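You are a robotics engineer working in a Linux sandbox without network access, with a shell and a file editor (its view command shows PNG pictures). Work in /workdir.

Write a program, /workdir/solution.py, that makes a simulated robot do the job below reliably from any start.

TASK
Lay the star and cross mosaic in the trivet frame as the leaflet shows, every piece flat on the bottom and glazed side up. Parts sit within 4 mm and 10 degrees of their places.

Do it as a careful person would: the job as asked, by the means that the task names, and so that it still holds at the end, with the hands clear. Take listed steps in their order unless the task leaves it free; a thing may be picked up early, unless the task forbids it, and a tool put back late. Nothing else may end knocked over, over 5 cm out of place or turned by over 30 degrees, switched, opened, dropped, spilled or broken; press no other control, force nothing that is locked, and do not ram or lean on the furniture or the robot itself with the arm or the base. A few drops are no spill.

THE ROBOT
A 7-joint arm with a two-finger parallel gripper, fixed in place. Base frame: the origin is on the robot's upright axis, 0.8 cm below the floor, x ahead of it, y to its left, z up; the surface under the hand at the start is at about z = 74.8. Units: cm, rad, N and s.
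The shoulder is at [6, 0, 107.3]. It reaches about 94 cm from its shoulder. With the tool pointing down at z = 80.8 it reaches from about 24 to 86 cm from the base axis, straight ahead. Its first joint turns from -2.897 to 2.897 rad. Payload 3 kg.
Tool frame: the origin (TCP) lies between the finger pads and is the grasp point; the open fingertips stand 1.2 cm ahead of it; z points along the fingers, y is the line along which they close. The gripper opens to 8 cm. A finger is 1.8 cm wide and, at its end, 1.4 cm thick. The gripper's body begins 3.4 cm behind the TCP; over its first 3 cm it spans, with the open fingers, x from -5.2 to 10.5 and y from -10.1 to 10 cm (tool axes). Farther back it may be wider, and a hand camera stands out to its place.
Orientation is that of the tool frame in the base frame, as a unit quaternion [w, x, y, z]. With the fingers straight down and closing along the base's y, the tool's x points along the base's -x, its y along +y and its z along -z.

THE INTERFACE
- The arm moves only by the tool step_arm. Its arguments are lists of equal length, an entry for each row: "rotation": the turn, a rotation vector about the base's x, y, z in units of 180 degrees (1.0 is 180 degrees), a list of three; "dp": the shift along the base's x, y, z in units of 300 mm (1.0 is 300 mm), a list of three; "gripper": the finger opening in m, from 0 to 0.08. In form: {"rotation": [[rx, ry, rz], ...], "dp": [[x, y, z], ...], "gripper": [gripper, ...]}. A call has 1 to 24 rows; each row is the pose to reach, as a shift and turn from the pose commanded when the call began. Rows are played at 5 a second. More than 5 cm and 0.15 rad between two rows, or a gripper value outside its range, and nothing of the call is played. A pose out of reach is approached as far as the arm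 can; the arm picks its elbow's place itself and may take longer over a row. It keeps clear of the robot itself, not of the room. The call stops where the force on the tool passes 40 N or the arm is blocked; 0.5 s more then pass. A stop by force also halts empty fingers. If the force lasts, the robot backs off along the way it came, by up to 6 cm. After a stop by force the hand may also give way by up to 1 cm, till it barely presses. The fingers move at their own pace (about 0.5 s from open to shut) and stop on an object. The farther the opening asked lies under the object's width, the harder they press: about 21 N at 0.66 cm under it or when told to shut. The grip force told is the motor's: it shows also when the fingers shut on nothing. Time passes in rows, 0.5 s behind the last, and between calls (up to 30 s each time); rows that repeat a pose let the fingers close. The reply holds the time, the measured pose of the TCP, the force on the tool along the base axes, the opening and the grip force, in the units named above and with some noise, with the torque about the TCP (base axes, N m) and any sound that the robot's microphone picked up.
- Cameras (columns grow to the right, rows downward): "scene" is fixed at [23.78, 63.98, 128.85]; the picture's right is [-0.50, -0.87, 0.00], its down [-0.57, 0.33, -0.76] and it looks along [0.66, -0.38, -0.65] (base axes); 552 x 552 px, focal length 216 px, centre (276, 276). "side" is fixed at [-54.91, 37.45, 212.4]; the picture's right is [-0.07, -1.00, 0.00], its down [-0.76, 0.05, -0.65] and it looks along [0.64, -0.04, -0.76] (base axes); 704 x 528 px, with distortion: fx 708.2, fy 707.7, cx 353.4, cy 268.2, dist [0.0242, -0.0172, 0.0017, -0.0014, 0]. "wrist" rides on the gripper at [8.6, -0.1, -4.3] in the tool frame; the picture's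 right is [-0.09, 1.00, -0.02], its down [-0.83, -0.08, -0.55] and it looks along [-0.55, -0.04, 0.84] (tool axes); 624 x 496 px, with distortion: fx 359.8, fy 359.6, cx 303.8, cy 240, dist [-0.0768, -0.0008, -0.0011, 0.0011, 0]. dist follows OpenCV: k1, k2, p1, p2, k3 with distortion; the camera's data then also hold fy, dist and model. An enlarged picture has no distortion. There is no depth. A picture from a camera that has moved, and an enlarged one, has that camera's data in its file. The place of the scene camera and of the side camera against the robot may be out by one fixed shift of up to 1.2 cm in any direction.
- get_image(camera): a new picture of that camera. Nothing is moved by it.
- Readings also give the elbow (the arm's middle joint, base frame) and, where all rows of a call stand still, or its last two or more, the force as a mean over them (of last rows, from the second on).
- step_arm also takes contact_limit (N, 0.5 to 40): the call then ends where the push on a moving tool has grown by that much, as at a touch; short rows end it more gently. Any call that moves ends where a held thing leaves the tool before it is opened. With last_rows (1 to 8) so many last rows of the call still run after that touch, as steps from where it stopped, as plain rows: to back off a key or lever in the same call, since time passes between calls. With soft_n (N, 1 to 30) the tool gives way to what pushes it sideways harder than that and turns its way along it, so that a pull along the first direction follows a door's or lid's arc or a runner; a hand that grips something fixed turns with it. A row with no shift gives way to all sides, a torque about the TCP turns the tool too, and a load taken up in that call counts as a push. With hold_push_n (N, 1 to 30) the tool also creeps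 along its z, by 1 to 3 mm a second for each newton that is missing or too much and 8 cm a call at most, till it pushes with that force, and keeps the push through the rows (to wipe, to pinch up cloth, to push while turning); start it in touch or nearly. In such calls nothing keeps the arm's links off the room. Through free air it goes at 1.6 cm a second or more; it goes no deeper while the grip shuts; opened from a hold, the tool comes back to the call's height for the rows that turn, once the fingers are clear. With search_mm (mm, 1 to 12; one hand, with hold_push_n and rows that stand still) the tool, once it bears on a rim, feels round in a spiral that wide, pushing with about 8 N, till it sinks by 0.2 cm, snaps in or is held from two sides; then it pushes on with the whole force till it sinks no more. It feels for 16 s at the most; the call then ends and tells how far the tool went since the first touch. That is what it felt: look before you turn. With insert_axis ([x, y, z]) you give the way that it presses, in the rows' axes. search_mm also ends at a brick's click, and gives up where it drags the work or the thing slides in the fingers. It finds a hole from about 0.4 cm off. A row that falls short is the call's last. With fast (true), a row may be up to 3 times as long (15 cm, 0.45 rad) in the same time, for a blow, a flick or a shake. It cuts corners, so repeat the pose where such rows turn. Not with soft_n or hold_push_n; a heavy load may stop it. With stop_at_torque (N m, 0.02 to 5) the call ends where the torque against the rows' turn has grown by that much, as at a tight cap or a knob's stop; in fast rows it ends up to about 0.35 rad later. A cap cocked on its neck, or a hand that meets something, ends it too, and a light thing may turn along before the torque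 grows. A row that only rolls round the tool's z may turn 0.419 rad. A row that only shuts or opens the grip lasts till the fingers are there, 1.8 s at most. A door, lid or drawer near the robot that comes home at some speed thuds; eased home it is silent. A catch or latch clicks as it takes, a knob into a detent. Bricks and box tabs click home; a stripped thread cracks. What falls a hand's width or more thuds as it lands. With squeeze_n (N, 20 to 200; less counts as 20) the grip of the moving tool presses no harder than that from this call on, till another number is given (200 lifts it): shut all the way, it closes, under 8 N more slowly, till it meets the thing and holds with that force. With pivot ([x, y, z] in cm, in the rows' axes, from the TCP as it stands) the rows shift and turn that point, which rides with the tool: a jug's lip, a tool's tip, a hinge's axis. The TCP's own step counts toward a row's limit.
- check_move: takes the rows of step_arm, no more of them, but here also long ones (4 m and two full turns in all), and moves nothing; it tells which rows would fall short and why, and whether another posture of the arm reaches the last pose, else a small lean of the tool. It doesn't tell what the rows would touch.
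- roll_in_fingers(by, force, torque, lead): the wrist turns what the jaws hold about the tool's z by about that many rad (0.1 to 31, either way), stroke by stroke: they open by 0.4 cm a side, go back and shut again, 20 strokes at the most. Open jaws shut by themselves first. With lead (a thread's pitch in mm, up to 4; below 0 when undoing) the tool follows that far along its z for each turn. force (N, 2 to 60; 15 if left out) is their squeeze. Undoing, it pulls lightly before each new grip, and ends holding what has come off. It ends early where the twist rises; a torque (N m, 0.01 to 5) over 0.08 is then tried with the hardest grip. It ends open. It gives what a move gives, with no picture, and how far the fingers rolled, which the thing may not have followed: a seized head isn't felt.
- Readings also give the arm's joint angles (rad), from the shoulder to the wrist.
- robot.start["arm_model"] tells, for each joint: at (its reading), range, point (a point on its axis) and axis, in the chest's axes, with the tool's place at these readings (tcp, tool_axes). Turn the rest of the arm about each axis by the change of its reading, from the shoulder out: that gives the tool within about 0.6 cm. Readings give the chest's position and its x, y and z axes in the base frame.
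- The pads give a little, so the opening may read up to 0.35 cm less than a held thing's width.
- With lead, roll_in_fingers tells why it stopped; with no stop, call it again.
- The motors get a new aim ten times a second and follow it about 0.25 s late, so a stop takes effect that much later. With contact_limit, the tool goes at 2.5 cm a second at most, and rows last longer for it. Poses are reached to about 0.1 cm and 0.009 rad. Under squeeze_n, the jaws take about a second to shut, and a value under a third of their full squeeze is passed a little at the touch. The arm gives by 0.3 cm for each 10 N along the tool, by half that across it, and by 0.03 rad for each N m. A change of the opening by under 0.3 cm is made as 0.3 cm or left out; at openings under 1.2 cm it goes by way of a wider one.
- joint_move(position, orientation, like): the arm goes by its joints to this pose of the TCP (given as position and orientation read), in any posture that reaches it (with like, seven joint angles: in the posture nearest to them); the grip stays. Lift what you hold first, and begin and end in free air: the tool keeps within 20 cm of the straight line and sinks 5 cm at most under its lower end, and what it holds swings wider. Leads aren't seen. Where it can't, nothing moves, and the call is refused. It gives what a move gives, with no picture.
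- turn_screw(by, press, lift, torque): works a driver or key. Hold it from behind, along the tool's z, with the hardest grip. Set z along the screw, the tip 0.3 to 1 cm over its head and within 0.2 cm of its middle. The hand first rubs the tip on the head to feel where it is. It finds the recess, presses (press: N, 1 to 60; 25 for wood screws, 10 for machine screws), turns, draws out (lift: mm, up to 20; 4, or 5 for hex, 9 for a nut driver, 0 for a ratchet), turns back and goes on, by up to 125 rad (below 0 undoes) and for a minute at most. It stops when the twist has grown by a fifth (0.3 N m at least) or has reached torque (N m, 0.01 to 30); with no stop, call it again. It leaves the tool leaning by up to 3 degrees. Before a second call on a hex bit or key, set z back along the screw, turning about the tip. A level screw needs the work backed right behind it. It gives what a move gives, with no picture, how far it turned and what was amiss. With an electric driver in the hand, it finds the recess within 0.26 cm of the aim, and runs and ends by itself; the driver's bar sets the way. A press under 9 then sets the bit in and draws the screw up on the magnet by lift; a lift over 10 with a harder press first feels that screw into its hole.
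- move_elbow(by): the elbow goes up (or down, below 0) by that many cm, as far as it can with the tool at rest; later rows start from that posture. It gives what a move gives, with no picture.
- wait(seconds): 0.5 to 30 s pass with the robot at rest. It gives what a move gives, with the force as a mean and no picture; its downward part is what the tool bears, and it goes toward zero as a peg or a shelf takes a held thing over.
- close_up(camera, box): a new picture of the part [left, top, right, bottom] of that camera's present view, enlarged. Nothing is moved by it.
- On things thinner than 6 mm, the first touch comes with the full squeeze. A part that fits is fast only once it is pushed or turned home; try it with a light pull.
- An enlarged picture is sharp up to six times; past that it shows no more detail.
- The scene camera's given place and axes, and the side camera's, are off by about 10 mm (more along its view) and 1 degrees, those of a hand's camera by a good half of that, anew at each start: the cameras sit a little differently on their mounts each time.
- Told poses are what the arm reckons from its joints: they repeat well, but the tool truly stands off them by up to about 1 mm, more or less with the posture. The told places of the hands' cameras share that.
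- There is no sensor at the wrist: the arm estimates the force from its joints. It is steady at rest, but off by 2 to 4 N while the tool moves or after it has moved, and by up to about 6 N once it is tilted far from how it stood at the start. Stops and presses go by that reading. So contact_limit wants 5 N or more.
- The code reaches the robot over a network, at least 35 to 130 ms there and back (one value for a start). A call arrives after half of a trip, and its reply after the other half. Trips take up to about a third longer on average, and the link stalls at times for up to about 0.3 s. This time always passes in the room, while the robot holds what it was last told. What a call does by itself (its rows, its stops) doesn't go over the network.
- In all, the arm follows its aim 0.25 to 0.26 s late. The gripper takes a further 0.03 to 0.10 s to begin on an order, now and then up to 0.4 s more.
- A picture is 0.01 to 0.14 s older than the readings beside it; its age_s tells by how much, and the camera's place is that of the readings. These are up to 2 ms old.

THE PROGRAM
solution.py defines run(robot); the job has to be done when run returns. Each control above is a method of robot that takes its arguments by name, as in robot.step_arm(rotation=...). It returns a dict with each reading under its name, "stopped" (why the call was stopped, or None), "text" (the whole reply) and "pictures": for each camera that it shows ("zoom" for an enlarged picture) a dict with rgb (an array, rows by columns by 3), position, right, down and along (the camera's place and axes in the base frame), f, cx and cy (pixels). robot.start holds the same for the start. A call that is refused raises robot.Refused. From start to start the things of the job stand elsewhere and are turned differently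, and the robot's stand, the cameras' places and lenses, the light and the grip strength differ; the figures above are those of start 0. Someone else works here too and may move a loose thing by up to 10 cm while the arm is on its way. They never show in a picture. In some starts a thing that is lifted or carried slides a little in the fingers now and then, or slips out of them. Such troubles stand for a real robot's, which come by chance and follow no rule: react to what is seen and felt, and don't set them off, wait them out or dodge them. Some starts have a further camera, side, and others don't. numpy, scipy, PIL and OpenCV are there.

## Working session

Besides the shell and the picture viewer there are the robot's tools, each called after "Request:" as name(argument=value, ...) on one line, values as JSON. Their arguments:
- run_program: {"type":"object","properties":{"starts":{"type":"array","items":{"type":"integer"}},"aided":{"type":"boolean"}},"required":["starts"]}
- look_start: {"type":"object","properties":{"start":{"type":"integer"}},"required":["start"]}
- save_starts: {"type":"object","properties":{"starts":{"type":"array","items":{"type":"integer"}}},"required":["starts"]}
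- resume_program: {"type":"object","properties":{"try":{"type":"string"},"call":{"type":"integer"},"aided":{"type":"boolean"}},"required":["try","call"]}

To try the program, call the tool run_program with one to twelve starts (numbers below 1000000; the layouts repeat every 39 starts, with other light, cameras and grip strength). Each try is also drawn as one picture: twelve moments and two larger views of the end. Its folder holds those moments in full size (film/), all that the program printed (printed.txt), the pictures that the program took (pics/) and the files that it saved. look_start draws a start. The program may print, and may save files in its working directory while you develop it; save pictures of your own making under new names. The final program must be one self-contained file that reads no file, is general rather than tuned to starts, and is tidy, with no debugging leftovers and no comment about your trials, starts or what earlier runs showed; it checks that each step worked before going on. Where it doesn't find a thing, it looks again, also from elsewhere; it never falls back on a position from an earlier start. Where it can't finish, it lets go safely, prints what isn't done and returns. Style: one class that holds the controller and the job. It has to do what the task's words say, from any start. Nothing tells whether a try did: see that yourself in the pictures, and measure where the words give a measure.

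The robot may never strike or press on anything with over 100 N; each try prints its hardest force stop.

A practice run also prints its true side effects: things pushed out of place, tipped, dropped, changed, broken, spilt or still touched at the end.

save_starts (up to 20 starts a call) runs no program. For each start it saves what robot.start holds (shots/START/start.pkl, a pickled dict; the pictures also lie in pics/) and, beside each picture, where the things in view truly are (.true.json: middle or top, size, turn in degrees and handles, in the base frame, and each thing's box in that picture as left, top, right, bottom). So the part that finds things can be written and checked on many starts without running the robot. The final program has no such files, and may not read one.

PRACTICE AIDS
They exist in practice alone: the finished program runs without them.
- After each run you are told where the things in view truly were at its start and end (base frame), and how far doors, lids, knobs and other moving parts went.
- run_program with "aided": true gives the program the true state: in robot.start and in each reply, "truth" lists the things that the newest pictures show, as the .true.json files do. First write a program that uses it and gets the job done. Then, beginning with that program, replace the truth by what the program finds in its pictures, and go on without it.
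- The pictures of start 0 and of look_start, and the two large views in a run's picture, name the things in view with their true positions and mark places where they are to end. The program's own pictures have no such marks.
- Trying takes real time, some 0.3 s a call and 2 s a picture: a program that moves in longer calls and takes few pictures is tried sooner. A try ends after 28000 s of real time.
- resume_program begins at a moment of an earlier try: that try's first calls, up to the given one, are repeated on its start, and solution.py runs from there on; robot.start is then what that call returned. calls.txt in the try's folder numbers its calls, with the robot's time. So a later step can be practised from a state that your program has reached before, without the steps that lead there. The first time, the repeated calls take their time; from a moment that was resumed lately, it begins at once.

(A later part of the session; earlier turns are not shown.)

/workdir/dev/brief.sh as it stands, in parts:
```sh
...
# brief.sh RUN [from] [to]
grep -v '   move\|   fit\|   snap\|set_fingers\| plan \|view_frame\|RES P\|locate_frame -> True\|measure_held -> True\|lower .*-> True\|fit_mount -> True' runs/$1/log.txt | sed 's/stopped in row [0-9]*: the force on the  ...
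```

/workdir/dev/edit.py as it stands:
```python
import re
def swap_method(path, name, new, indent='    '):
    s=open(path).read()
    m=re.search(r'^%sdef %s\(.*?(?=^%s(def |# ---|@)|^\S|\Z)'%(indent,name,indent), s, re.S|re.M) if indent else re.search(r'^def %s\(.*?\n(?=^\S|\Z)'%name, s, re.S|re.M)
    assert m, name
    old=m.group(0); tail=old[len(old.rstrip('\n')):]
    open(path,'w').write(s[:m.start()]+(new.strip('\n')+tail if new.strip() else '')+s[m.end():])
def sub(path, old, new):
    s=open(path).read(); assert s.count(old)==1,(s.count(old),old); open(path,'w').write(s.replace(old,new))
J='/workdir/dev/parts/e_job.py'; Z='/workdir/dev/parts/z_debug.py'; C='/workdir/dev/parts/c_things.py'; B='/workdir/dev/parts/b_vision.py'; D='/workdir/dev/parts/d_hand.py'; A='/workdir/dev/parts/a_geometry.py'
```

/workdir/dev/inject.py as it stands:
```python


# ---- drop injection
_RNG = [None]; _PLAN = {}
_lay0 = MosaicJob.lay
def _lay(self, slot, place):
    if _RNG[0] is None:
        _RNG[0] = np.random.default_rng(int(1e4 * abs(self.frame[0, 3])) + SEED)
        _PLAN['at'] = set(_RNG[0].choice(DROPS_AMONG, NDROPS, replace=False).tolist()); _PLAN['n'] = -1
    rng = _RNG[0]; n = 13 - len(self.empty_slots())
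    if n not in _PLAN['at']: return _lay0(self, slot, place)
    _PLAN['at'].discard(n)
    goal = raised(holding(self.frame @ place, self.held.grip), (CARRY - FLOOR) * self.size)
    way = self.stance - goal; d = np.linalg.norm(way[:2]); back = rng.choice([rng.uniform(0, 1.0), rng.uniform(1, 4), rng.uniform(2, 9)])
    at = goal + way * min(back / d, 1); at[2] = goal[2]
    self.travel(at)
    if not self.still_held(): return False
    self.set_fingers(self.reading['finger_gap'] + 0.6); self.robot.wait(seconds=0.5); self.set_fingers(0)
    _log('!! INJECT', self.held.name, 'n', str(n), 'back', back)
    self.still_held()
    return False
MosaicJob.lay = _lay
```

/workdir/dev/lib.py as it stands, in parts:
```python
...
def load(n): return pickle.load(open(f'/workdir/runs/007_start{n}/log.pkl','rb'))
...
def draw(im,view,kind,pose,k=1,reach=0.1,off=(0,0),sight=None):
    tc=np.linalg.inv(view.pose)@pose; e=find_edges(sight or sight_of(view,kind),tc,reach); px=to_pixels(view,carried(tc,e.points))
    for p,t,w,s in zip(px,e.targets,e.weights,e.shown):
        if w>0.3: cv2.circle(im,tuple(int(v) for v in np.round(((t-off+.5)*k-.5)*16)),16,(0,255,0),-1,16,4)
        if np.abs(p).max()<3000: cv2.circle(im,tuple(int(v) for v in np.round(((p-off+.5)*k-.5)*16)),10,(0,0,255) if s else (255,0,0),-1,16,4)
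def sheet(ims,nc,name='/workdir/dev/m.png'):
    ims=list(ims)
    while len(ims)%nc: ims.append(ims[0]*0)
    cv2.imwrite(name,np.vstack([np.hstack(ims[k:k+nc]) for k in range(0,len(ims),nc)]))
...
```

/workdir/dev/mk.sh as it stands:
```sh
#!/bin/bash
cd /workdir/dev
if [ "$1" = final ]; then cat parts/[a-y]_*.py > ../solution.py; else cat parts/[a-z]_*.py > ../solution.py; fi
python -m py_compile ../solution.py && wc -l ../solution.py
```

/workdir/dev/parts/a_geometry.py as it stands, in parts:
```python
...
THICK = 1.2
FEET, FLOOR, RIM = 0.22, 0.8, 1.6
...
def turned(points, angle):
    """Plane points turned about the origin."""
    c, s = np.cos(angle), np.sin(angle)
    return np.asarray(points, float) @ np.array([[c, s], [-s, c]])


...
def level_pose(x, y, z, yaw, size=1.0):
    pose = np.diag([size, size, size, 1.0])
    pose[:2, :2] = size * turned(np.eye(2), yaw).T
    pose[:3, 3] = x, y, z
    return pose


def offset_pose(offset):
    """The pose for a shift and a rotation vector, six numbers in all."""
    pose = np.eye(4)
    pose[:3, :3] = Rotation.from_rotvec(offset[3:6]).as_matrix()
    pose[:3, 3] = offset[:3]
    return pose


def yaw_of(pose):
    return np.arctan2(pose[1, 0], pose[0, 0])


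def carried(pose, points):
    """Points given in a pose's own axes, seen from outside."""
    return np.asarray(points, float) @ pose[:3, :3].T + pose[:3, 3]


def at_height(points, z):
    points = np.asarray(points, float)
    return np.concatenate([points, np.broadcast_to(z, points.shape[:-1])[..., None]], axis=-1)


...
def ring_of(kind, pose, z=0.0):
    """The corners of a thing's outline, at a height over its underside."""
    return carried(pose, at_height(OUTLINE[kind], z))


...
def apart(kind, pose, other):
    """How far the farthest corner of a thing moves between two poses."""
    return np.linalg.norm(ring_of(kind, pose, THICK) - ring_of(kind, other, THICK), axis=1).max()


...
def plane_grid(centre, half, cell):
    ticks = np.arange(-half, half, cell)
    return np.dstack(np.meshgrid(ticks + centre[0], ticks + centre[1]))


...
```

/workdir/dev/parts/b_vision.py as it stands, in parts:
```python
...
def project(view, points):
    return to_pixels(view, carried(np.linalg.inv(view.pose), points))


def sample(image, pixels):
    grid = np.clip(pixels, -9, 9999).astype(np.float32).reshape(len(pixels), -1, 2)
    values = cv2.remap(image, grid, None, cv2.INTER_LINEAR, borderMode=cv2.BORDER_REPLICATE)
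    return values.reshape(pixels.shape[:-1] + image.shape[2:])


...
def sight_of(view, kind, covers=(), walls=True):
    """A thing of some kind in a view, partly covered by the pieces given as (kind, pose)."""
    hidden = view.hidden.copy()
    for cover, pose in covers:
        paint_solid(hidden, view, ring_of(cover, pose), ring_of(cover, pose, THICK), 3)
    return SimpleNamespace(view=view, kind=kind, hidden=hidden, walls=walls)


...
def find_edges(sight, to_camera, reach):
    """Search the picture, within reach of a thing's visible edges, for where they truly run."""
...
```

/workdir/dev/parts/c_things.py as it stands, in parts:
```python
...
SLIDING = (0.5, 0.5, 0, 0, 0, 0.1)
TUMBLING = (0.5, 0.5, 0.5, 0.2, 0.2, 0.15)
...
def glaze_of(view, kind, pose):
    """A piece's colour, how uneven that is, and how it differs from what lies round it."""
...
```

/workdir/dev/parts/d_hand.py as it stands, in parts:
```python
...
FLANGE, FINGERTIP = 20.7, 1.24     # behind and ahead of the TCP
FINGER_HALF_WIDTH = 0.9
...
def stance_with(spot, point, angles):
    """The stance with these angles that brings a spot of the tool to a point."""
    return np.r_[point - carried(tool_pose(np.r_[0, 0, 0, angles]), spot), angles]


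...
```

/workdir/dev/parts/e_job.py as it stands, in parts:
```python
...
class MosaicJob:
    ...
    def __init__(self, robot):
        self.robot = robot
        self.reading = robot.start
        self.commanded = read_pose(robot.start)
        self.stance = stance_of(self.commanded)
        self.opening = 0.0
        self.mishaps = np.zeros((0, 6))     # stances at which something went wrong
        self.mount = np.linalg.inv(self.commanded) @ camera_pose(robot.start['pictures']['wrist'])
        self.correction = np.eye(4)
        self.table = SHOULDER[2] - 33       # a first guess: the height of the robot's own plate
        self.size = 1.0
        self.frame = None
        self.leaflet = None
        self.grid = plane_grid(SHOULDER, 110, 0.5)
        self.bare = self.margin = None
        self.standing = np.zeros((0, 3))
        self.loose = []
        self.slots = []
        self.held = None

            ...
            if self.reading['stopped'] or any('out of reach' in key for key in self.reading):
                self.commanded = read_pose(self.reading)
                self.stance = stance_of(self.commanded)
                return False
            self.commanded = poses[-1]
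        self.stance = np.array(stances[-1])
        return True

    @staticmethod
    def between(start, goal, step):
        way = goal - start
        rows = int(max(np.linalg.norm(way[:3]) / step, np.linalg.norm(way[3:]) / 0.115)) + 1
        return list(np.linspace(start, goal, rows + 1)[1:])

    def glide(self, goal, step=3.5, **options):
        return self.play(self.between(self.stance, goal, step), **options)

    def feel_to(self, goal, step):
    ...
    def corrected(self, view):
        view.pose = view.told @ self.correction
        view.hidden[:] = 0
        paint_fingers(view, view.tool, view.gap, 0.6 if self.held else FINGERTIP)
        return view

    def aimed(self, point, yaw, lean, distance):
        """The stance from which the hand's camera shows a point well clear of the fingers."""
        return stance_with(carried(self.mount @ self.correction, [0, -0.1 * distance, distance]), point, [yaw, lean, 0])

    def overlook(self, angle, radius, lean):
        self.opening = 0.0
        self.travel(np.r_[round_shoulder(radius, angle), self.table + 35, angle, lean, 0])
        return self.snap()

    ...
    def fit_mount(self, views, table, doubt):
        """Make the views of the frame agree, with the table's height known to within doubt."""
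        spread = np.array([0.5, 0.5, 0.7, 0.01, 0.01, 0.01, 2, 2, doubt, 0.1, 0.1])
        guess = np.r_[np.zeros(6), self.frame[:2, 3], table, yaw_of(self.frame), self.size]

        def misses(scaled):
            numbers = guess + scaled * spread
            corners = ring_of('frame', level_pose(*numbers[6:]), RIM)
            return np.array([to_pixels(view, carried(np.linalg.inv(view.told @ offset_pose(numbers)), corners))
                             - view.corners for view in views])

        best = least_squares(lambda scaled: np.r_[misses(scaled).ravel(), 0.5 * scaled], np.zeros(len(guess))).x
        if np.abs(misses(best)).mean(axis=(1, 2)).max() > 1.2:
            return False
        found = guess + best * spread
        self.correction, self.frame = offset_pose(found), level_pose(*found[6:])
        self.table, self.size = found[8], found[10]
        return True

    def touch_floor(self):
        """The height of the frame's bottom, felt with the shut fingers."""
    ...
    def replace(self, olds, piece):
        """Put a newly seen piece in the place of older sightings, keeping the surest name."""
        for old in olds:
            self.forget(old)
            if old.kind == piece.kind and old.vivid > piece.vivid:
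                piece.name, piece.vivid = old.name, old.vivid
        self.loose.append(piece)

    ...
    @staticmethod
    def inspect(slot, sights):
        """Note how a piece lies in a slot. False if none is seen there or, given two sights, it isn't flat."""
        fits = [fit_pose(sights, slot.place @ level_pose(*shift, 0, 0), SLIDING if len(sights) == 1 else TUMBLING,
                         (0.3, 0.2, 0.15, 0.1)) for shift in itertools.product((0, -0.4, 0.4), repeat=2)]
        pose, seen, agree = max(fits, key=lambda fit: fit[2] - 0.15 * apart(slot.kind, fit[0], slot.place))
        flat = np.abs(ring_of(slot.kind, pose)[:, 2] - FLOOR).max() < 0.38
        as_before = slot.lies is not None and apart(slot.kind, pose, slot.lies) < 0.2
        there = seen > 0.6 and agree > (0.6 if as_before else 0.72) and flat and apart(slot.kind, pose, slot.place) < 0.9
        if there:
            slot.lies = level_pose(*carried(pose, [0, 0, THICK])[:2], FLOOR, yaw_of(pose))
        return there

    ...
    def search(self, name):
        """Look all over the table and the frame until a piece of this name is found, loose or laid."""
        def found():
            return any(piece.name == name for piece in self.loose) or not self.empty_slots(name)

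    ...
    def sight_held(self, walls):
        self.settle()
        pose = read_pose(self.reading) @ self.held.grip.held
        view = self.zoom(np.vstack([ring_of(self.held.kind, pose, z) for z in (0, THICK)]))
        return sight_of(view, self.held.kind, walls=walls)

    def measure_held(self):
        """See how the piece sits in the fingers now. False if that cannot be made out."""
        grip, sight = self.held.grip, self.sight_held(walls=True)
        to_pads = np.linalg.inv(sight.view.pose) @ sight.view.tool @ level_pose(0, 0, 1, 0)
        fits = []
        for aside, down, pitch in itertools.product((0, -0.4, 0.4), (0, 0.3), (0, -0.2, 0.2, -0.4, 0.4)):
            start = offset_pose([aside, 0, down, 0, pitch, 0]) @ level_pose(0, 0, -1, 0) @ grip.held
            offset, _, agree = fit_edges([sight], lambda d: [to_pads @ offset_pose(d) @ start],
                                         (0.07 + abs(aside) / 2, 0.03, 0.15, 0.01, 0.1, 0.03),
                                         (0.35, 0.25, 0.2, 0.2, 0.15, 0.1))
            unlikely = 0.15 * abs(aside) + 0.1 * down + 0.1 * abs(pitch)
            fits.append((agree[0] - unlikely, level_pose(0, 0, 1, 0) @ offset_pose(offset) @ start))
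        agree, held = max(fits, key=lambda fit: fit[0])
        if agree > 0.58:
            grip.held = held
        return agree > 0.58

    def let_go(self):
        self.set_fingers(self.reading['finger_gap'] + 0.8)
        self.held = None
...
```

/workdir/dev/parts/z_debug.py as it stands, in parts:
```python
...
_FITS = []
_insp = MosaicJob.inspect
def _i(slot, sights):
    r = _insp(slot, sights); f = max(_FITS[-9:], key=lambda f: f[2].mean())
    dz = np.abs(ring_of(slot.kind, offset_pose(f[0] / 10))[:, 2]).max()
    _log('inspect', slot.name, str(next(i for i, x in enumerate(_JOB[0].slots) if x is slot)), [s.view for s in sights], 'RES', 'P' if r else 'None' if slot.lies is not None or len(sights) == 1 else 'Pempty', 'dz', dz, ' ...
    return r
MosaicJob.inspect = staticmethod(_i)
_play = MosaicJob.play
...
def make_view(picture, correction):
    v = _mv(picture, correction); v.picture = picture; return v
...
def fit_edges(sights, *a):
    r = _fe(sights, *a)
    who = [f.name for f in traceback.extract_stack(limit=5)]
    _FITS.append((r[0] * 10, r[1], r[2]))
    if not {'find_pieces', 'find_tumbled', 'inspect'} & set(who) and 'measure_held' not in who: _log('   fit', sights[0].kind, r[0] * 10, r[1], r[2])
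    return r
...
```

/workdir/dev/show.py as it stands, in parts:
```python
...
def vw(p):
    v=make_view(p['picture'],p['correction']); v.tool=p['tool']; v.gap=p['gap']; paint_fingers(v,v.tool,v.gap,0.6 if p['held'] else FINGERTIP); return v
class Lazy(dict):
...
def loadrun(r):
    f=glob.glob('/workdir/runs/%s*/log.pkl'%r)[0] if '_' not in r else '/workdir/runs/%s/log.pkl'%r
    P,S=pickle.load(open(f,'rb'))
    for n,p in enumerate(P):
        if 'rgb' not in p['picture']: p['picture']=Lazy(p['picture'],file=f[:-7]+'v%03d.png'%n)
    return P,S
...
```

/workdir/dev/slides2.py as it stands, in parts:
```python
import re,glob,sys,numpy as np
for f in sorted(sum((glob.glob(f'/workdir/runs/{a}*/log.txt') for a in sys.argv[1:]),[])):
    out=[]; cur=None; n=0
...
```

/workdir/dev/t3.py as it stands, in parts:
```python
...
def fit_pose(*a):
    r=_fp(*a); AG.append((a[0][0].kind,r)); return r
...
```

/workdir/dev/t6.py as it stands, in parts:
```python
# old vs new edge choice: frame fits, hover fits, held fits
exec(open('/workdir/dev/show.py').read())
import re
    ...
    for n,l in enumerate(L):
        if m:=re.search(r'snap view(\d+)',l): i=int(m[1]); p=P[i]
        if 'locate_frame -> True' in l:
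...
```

View /workdir/dev/m2.png

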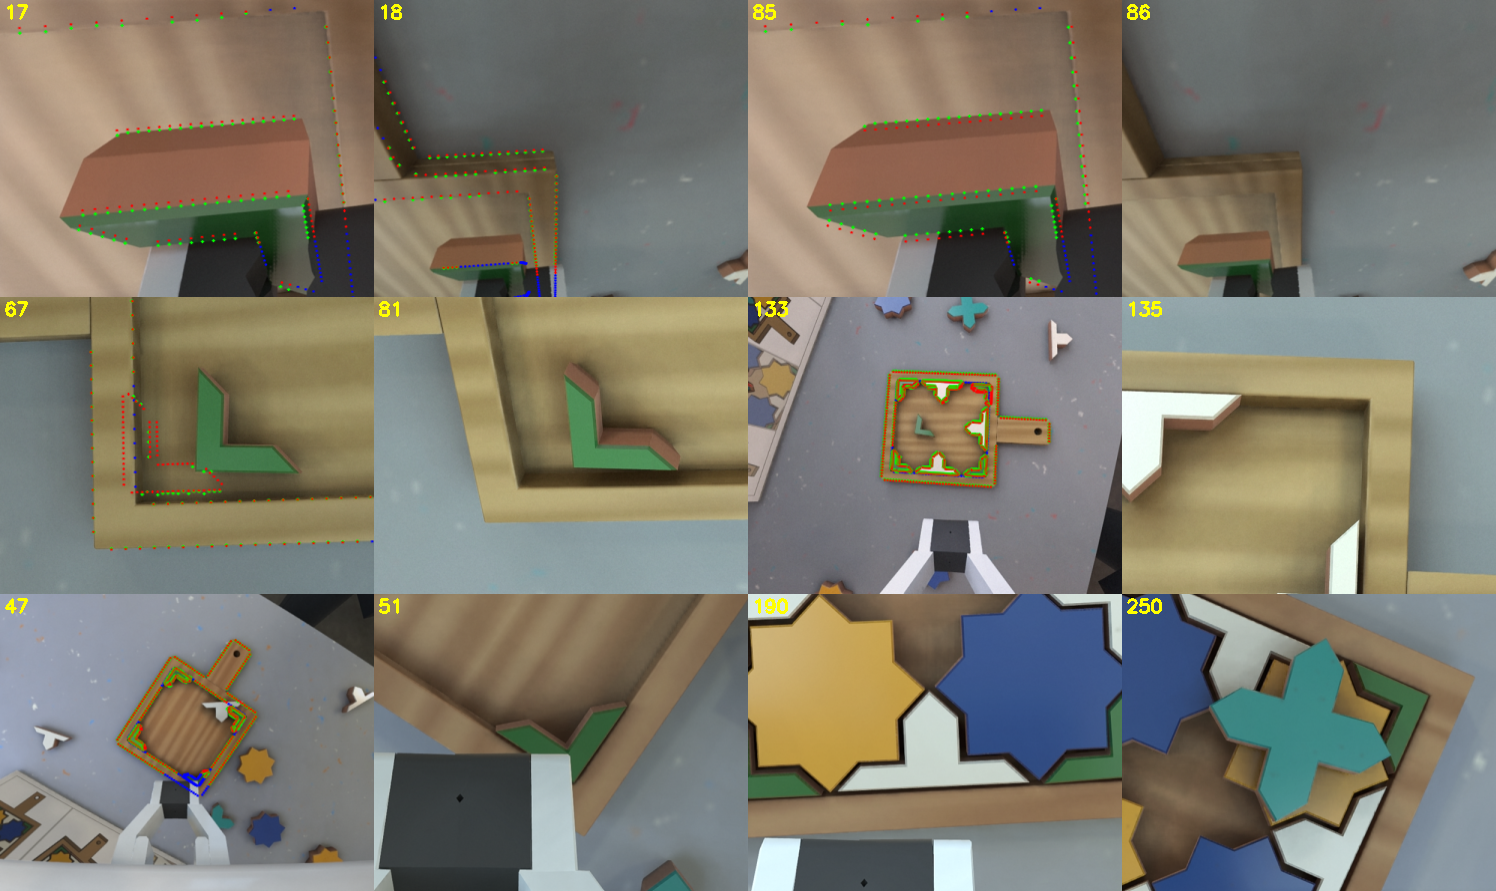

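```bash
cd /workdir && python3 - <<'E'
exec(open('dev/edit.py').read())
swap_method(J,'aimed','''
    def aimed(self, point, yaw, lean, distance):
        """The stance from which a point shows halfway between the picture's top and the fingertips."""
        camera, picture = self.mount @ self.correction, self.robot.start['pictures']['wrist']
        _, down, ahead = carried(np.linalg.inv(camera), [FINGER_HALF_WIDTH, 0, FINGERTIP])
        angle = (np.arctan2(down, ahead) - np.arctan2(picture['cy'], picture['f'])) / 2
        return stance_with(carried(camera, [0, *turned([0, distance], -angle)]), point, [yaw, lean, 0])
''')
s=open(J).read().replace("    @staticmethod\n    def inspect(slot, sights):","    def inspect(slot, sights):"); open(J,'w').write(s)
swap_method(J,'inspect','''
    def inspect(self, slot, sights):
        """Note how a piece lies in a slot. False if no glaze is seen there or, given two sights, it isn't flat."""
        reaches = 0.3, 0.2, 0.15, 0.1
        fits = [fit_pose(sights, slot.place @ level_pose(*shift, 0, 0), SLIDING, reaches)
                for shift in itertools.product((0, -0.4, 0.4), repeat=2)]
        pose, seen, agree = max(fits, key=lambda fit: fit[2] - 0.15 * apart(slot.kind, fit[0], slot.place))
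        lies = pose
        if len(sights) > 1 and (free := fit_pose(sights, pose, TUMBLING, reaches))[2] > agree + 0.08:
            pose, seen, agree = free
            lies = level_pose(*carried(pose, [0, 0, THICK])[:2], FLOOR, yaw_of(pose))
        flat = np.abs(ring_of(slot.kind, pose)[:, 2] - FLOOR).max() < 0.38
        warmth = np.mean([glaze_of(sight.view, slot.kind, pose)[0][1] for sight in sights])
        glazed = slot.name == 'yellow star' or warmth < self.wood[1] - 0.15
        as_before = slot.lies is not None and apart(slot.kind, lies, slot.lies) < 0.2
        plain = (seen > 0.3 and agree > 0.6) if as_before else (seen > 0.6 and agree > 0.72)
        there = plain and flat and glazed and apart(slot.kind, lies, slot.place) < 0.9
        if there:
            slot.lies = lies
        return there
''')
sub(J,"        self.frame = None\n","        self.frame = self.wood = None\n")
sub(J,"        self.table, self.size = found[8], found[10]\n","""        self.table, self.size = found[8], found[10]
        floor = carried(self.frame, at_height(plane_grid((0, 0), 5, 1), FLOOR))
        self.wood = np.median([sample(view.colours, project(self.corrected(view), floor)) for view in views], axis=(0, 1, 2))
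""")
swap_method(J,'measure_held','''
    def measure_held(self):
        """See how the piece sits in the fingers now. False if that cannot be made out."""
        grip, sight = self.held.grip, self.sight_held(walls=True)
        to_tool, pads = np.linalg.inv(sight.view.pose) @ sight.view.tool, level_pose(0, 0, 1, 0)
        enough = max(0.75 * find_edges(sight, to_tool @ grip.held, 0.1).shown.mean(), 0.1)
        fits = []
        for aside, down, pitch in itertools.product((0, -0.4, 0.4), (0, 0.3), (0, -0.2, 0.2, -0.4, 0.4)):
            start = offset_pose([aside, 0, down, 0, pitch, 0]) @ np.linalg.inv(pads) @ grip.held
            offset, seen, agree = fit_edges([sight], lambda d: [to_tool @ pads @ offset_pose(d) @ start],
                                            (0.07 + abs(aside) / 2, 0.03, 0.15, 0.01, 0.1, 0.03),
                                            (0.35, 0.25, 0.2, 0.2, 0.15, 0.1))
            unlikely = 0.15 * abs(aside) + 0.1 * down + 0.1 * abs(pitch)
            fits.append((agree[0] * min(seen[0] / enough, 1) - unlikely, pads @ offset_pose(offset) @ start))
        merit, held = max(fits, key=lambda fit: fit[0])
        if merit > 0.58:
            grip.held = held
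        return merit > 0.58
''')
sub(Z,"def _i(slot, sights):\n    r = _insp(slot, sights); f = max(_FITS[-9:], key=lambda f: f[2].mean())","def _i(self, slot, sights):\n    r = _insp(self, slot, sights); f = max(_FITS[-8 - len(sights):], key=lambda f: f[2].mean())")
sub(Z,"MosaicJob.inspect = staticmethod(_i)","MosaicJob.inspect = _i")
E
cat > dev/t18.py <<'E'
# offline check of inspect on logged views
import re,inspect as _in,textwrap
exec(open('/workdir/dev/show.py').read())
src=open('/workdir/dev/parts/e_job.py').read()
body=textwrap.dedent(re.search(r'    def inspect\(self.*?return there\n',src,re.S).group(0)).replace('return there','return locals()')
exec(body)
rows=[]
for d in sys.argv[2:]:
    r=d.split('/')[-1]
    try: P,S=loadrun(r)
    except Exception as e: continue
    L=open(d+'/log.txt').read()
    if 'inspect' not in L: continue
    n=int(re.findall(r'snap view(\d+)',L[:L.rindex('fit_mount -> True')])[-1]); F=P[n+1]['frame']
    floor=carried(F,at_height(plane_grid((0,0),5,1),FLOOR)); vs=[make_view(P[k]['picture'],S['correction']) for k in range(n-4,n+1)]
    job=SimpleNamespace(wood=np.median([sample(v.colours,project(v,floor)) for v in vs],axis=(0,1,2)))
    for m in re.finditer(r'inspect [a-z ]+ (\d+) \[([^\]]*)\]',L):
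        ids=[int(x) for x in re.findall(r'\d+',m.group(2))]; slot=S['slots'][int(m.group(1))]; slot.lies=None; sights=[]
        for i in ids:
            v=vw(P[i]); v.pose=np.linalg.inv(P[i]['frame'])@v.pose; sights.append(sight_of(v,slot.kind,walls=False))
        o=inspect(job,slot,sights); T=P[ids[-1]]['truth']; T=T['things'] if isinstance(T,dict) else (T or [])
        want=carried(P[ids[-1]]['frame']@slot.place,[*{'edge':(0,1.58),'corner':(1.53,1.53)}.get(slot.kind,(0,0)),THICK/2])
        dd=min([np.array(t['centre'])-want for t in T if t['name']==slot.kind+' piece']+[np.ones(3)*9],key=np.linalg.norm)
        rows.append((r,ids,slot.name,bool(o['there']),float(o['agree']),float(o['seen']),bool(o['flat']),float(o['warmth']-job.wood[1]),float(np.linalg.norm(dd[:2])),float(dd[2]),float(apart(slot.kind,o['lies'],slot.place)),o['lies'] is not o['pose']))
pickle.dump(rows,open(sys.argv[1],'wb'))
E
(python3 dev/t18.py dev/r1.pkl runs/020_start{2,4,9,10,11,13,14,33,36} & python3 dev/t18.py dev/r2.pkl runs/018_start* runs/019_start*; wait)
python3 - <<'E'
import pickle,numpy as np
R=pickle.load(open('/workdir/dev/r1.pkl','rb'))+pickle.load(open('/workdir/dev/r2.pkl','rb'))
np.set_printoptions(precision=2,suppress=True)
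for name in sorted({r[2] for r in R}):
    a=[r for r in R if r[2]==name and r[8]<0.45 and abs(r[9])<0.15]; b=[r for r in R if r[2]==name and r not in a]
    print(name,len(a),len(b),'warm',np.percentile([r[7] for r in a],[50,99,100]),'agree',np.percentile([r[4] for r in a],[0,2,10,50]),'free',np.mean([r[11] for r in a]).round(2))
    for r in a:
        if not r[3]: print('   MISS',r[:2],np.array(r[4:]))
    for r in b:
        if r[3]: print('   FALSE',r[:2],np.array(r[4:]))
E
```

```text
blue star 157 51 warm [-1.13 -0.73 -0.66] agree [0.67 0.76 0.83 0.91] free 0.02
   MISS ('020_start2', [163, 177]) [ 0.68  1.    1.   -0.94  0.06  0.03  0.03  0.  ]
   MISS ('020_start10', [140]) [ 0.67  1.    1.   -0.83  0.07  0.01  0.07  0.  ]
   FALSE ('019_start12', [145, 159]) [ 0.84  1.    1.   -1.05  0.06  0.15  0.06  0.  ]
   FALSE ('019_start12', [146, 160]) [ 0.92  1.    1.   -1.31  0.17  0.15  0.03  0.  ]
corner 451 34 warm [-0.6  -0.33  0.84] agree [0.09 0.75 0.83 0.92] free 0.03
   MISS ('020_start2', [197, 211]) [ 0.72  1.    1.   -0.59  0.11  0.02  0.07  0.  ]
   MISS ('020_start11', [51, 65]) [ 0.99  0.56  1.   -0.61  0.07 -0.04  0.12  0.  ]
   MISS ('020_start11', [154, 168]) [ 0.99  0.44  1.   -0.61  0.05 -0.05  0.14  0.  ]
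   MISS ('020_start11', [243, 257]) [ 0.7   1.    1.   -0.67  0.03 -0.01  0.13  0.  ]
   MISS ('020_start11', [278, 292]) [ 0.87  0.51  1.   -0.69  0.13 -0.03  0.08  0.  ]
   MISS ('020_start33', [238, 252]) [0.09 1.   1.   0.84 0.16 0.03 0.44 0.  ]
   FALSE ('020_start13', [57]) [ 0.74  1.    1.   -0.17  1.12 -0.    0.46  0.  ]
   FALSE ('020_start13', [59]) [ 0.76  1.    1.   -0.18  1.22  0.    0.45  0.  ]
   FALSE ('020_start13', [61]) [ 0.75  1.    1.   -0.17  1.4   0.    0.44  0.  ]
   FALSE ('018_start27', [30]) [ 0.87  1.    1.   -0.64  0.2   0.15  0.12  0.  ]
   FALSE ('019_start12', [39]) [ 0.9   1.    1.   -0.62  0.3   0.15  0.25  0.  ]
   FALSE ('019_start12', [41]) [ 0.93  1.    1.   -0.62  0.28  0.15  0.21  0.  ]
   FALSE ('019_start12', [47]) [ 0.96  1.    1.   -0.67  0.09  0.16  0.07  0.  ]
   FALSE ('019_start12', [137, 151]) [ 0.92  1.    1.   -0.65  0.3   0.15  0.17  0.  ]
   FALSE ('019_start12', [138, 152]) [ 0.94  1.    1.   -0.65  0.22  0.15  0.09  0.  ]
   FALSE ('019_start12', [139, 153]) [ 0.9   1.    1.   -0.64  0.11  0.15  0.06  0.  ]
   FALSE ('019_start12', [140, 154]) [ 0.92  1.    1.   -0.68  0.07  0.15  0.07  0.  ]
cross 64 40 warm [-1.18 -0.74 -0.65] agree [0.83 0.83 0.88 0.96] free 0.0
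   FALSE ('019_start12', [149, 163]) [ 0.87  1.    1.   -1.21  0.03  0.15  0.07  0.  ]
edge 357 64 warm [-0.45 -0.29  0.6 ] agree [0.18 0.87 0.92 0.97] free 0.0
   MISS ('020_start2', [161, 175]) [0.18 1.   1.   0.6  0.06 0.03 0.05 0.  ]
   MISS ('020_start36', [105, 119]) [ 0.63  1.    1.   -0.45  0.08  0.07  0.09  0.  ]
   FALSE ('020_start33', [155, 169]) [ 0.97  1.    1.   -0.38  0.76  0.03  0.87  0.  ]
   FALSE ('019_start12', [141, 155]) [ 0.9   1.    1.   -0.43  0.13  0.15  0.05  0.  ]
   FALSE ('019_start12', [142, 156]) [ 0.94  1.    1.   -0.43  0.11  0.15  0.04  0.  ]
   FALSE ('019_start12', [143, 157]) [ 0.96  1.    1.   -0.43  0.1   0.15  0.02  0.  ]
   FALSE ('019_start12', [144, 158]) [ 0.94  1.    1.   -0.45  0.09  0.15  0.08  0.  ]
yellow star 141 67 warm [0.38 1.23 1.33] agree [0.57 0.72 0.81 0.89] free 0.01
   MISS ('020_start9', [258, 272]) [0.65 1.   1.   0.31 0.1  0.01 0.13 0.  ]
   MISS ('020_start11', [250, 264]) [ 0.57  1.    1.   -0.21  0.07 -0.01  0.07  0.  ]
   MISS ('018_start19', [100]) [0.66 1.   1.   0.23 0.2  0.01 0.14 0.  ]
   FALSE ('019_start12', [123]) [0.96 1.   1.   0.88 0.13 0.17 0.04 0.  ]
   FALSE ('019_start12', [129]) [0.97 1.   1.   0.8  0.08 0.17 0.06 0.  ]
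   FALSE ('019_start12', [147, 161]) [0.94 1.   1.   0.46 0.08 0.15 0.05 0.  ]
   FALSE ('019_start12', [148, 162]) [0.92 1.   1.   0.77 0.16 0.15 0.06 0.  ]
```

```bash
cd /workdir && cat > dev/t19.py <<'E'
exec(open('/workdir/dev/show.py').read())
ims=[]
for r,i,k in [('020_start10',140,9),('018_start19',100,10),('020_start2',163,8),('020_start9',258,10)]:
    P,S=loadrun(r); slot=S['slots'][k]; v=vw(P[i]); v.pose=np.linalg.inv(P[i]['frame'])@v.pose; s=sight_of(v,slot.kind,walls=False)
    fits=[fit_pose([s], slot.place @ level_pose(*shift, 0, 0), SLIDING, (0.3,.2,.15,.1)) for shift in itertools.product((0, -0.4, 0.4), repeat=2)]
    pose,seen,ag=max(fits,key=lambda f:f[2]); print(r,ag)
    im=P[i]['picture']['rgb'][...,::-1].copy(); draw(im,v,slot.kind,pose,sight=s); ims.append(cv2.resize(im,(624,496))); del P
sheet(ims,2)
E
python3 dev/t19.py
```

```text
020_start10 0.6682188320489141
018_start19 0.545716659115182
020_start2 0.6652641851784443
020_start9 0.684377139974635
```

View /workdir/dev/m.png

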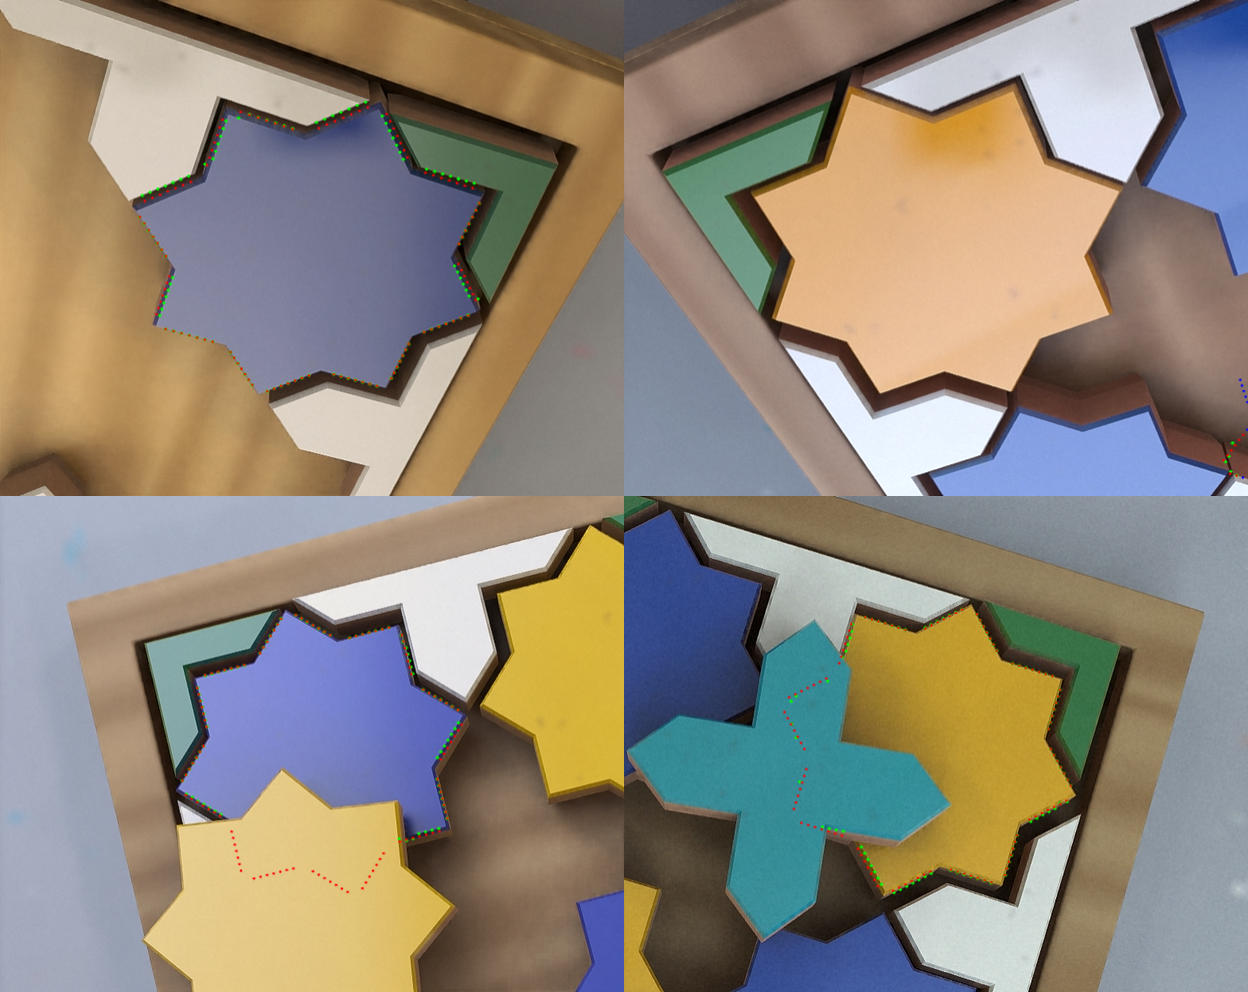

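```bash
cd /workdir && python3 - <<'E'
exec(open('dev/edit.py').read())
sub(J,"""        warmth = np.mean([glaze_of(sight.view, slot.kind, pose)[0][1] for sight in sights])
        glazed = slot.name == 'yellow star' or warmth < self.wood[1] - 0.15
""","""        tints = [glaze_of(sight.view, slot.kind, pose)[0] - self.wood for sight in sights]
        glazed = slot.name == 'yellow star' or any(brightness > 0.3 or warmth < -0.26 for brightness, warmth, _ in tints)
""")
E
rm -f runs/0{09,10,11,12,13}_start*/log.pkl
dev/mk.sh; cat dev/inject.py >> solution.py; echo "SEED = 2; NDROPS = 3; DROPS_AMONG = list(range(6, 13))" >> solution.py; python -m py_compile solution.py
```

```text
1578 ../solution.py
```

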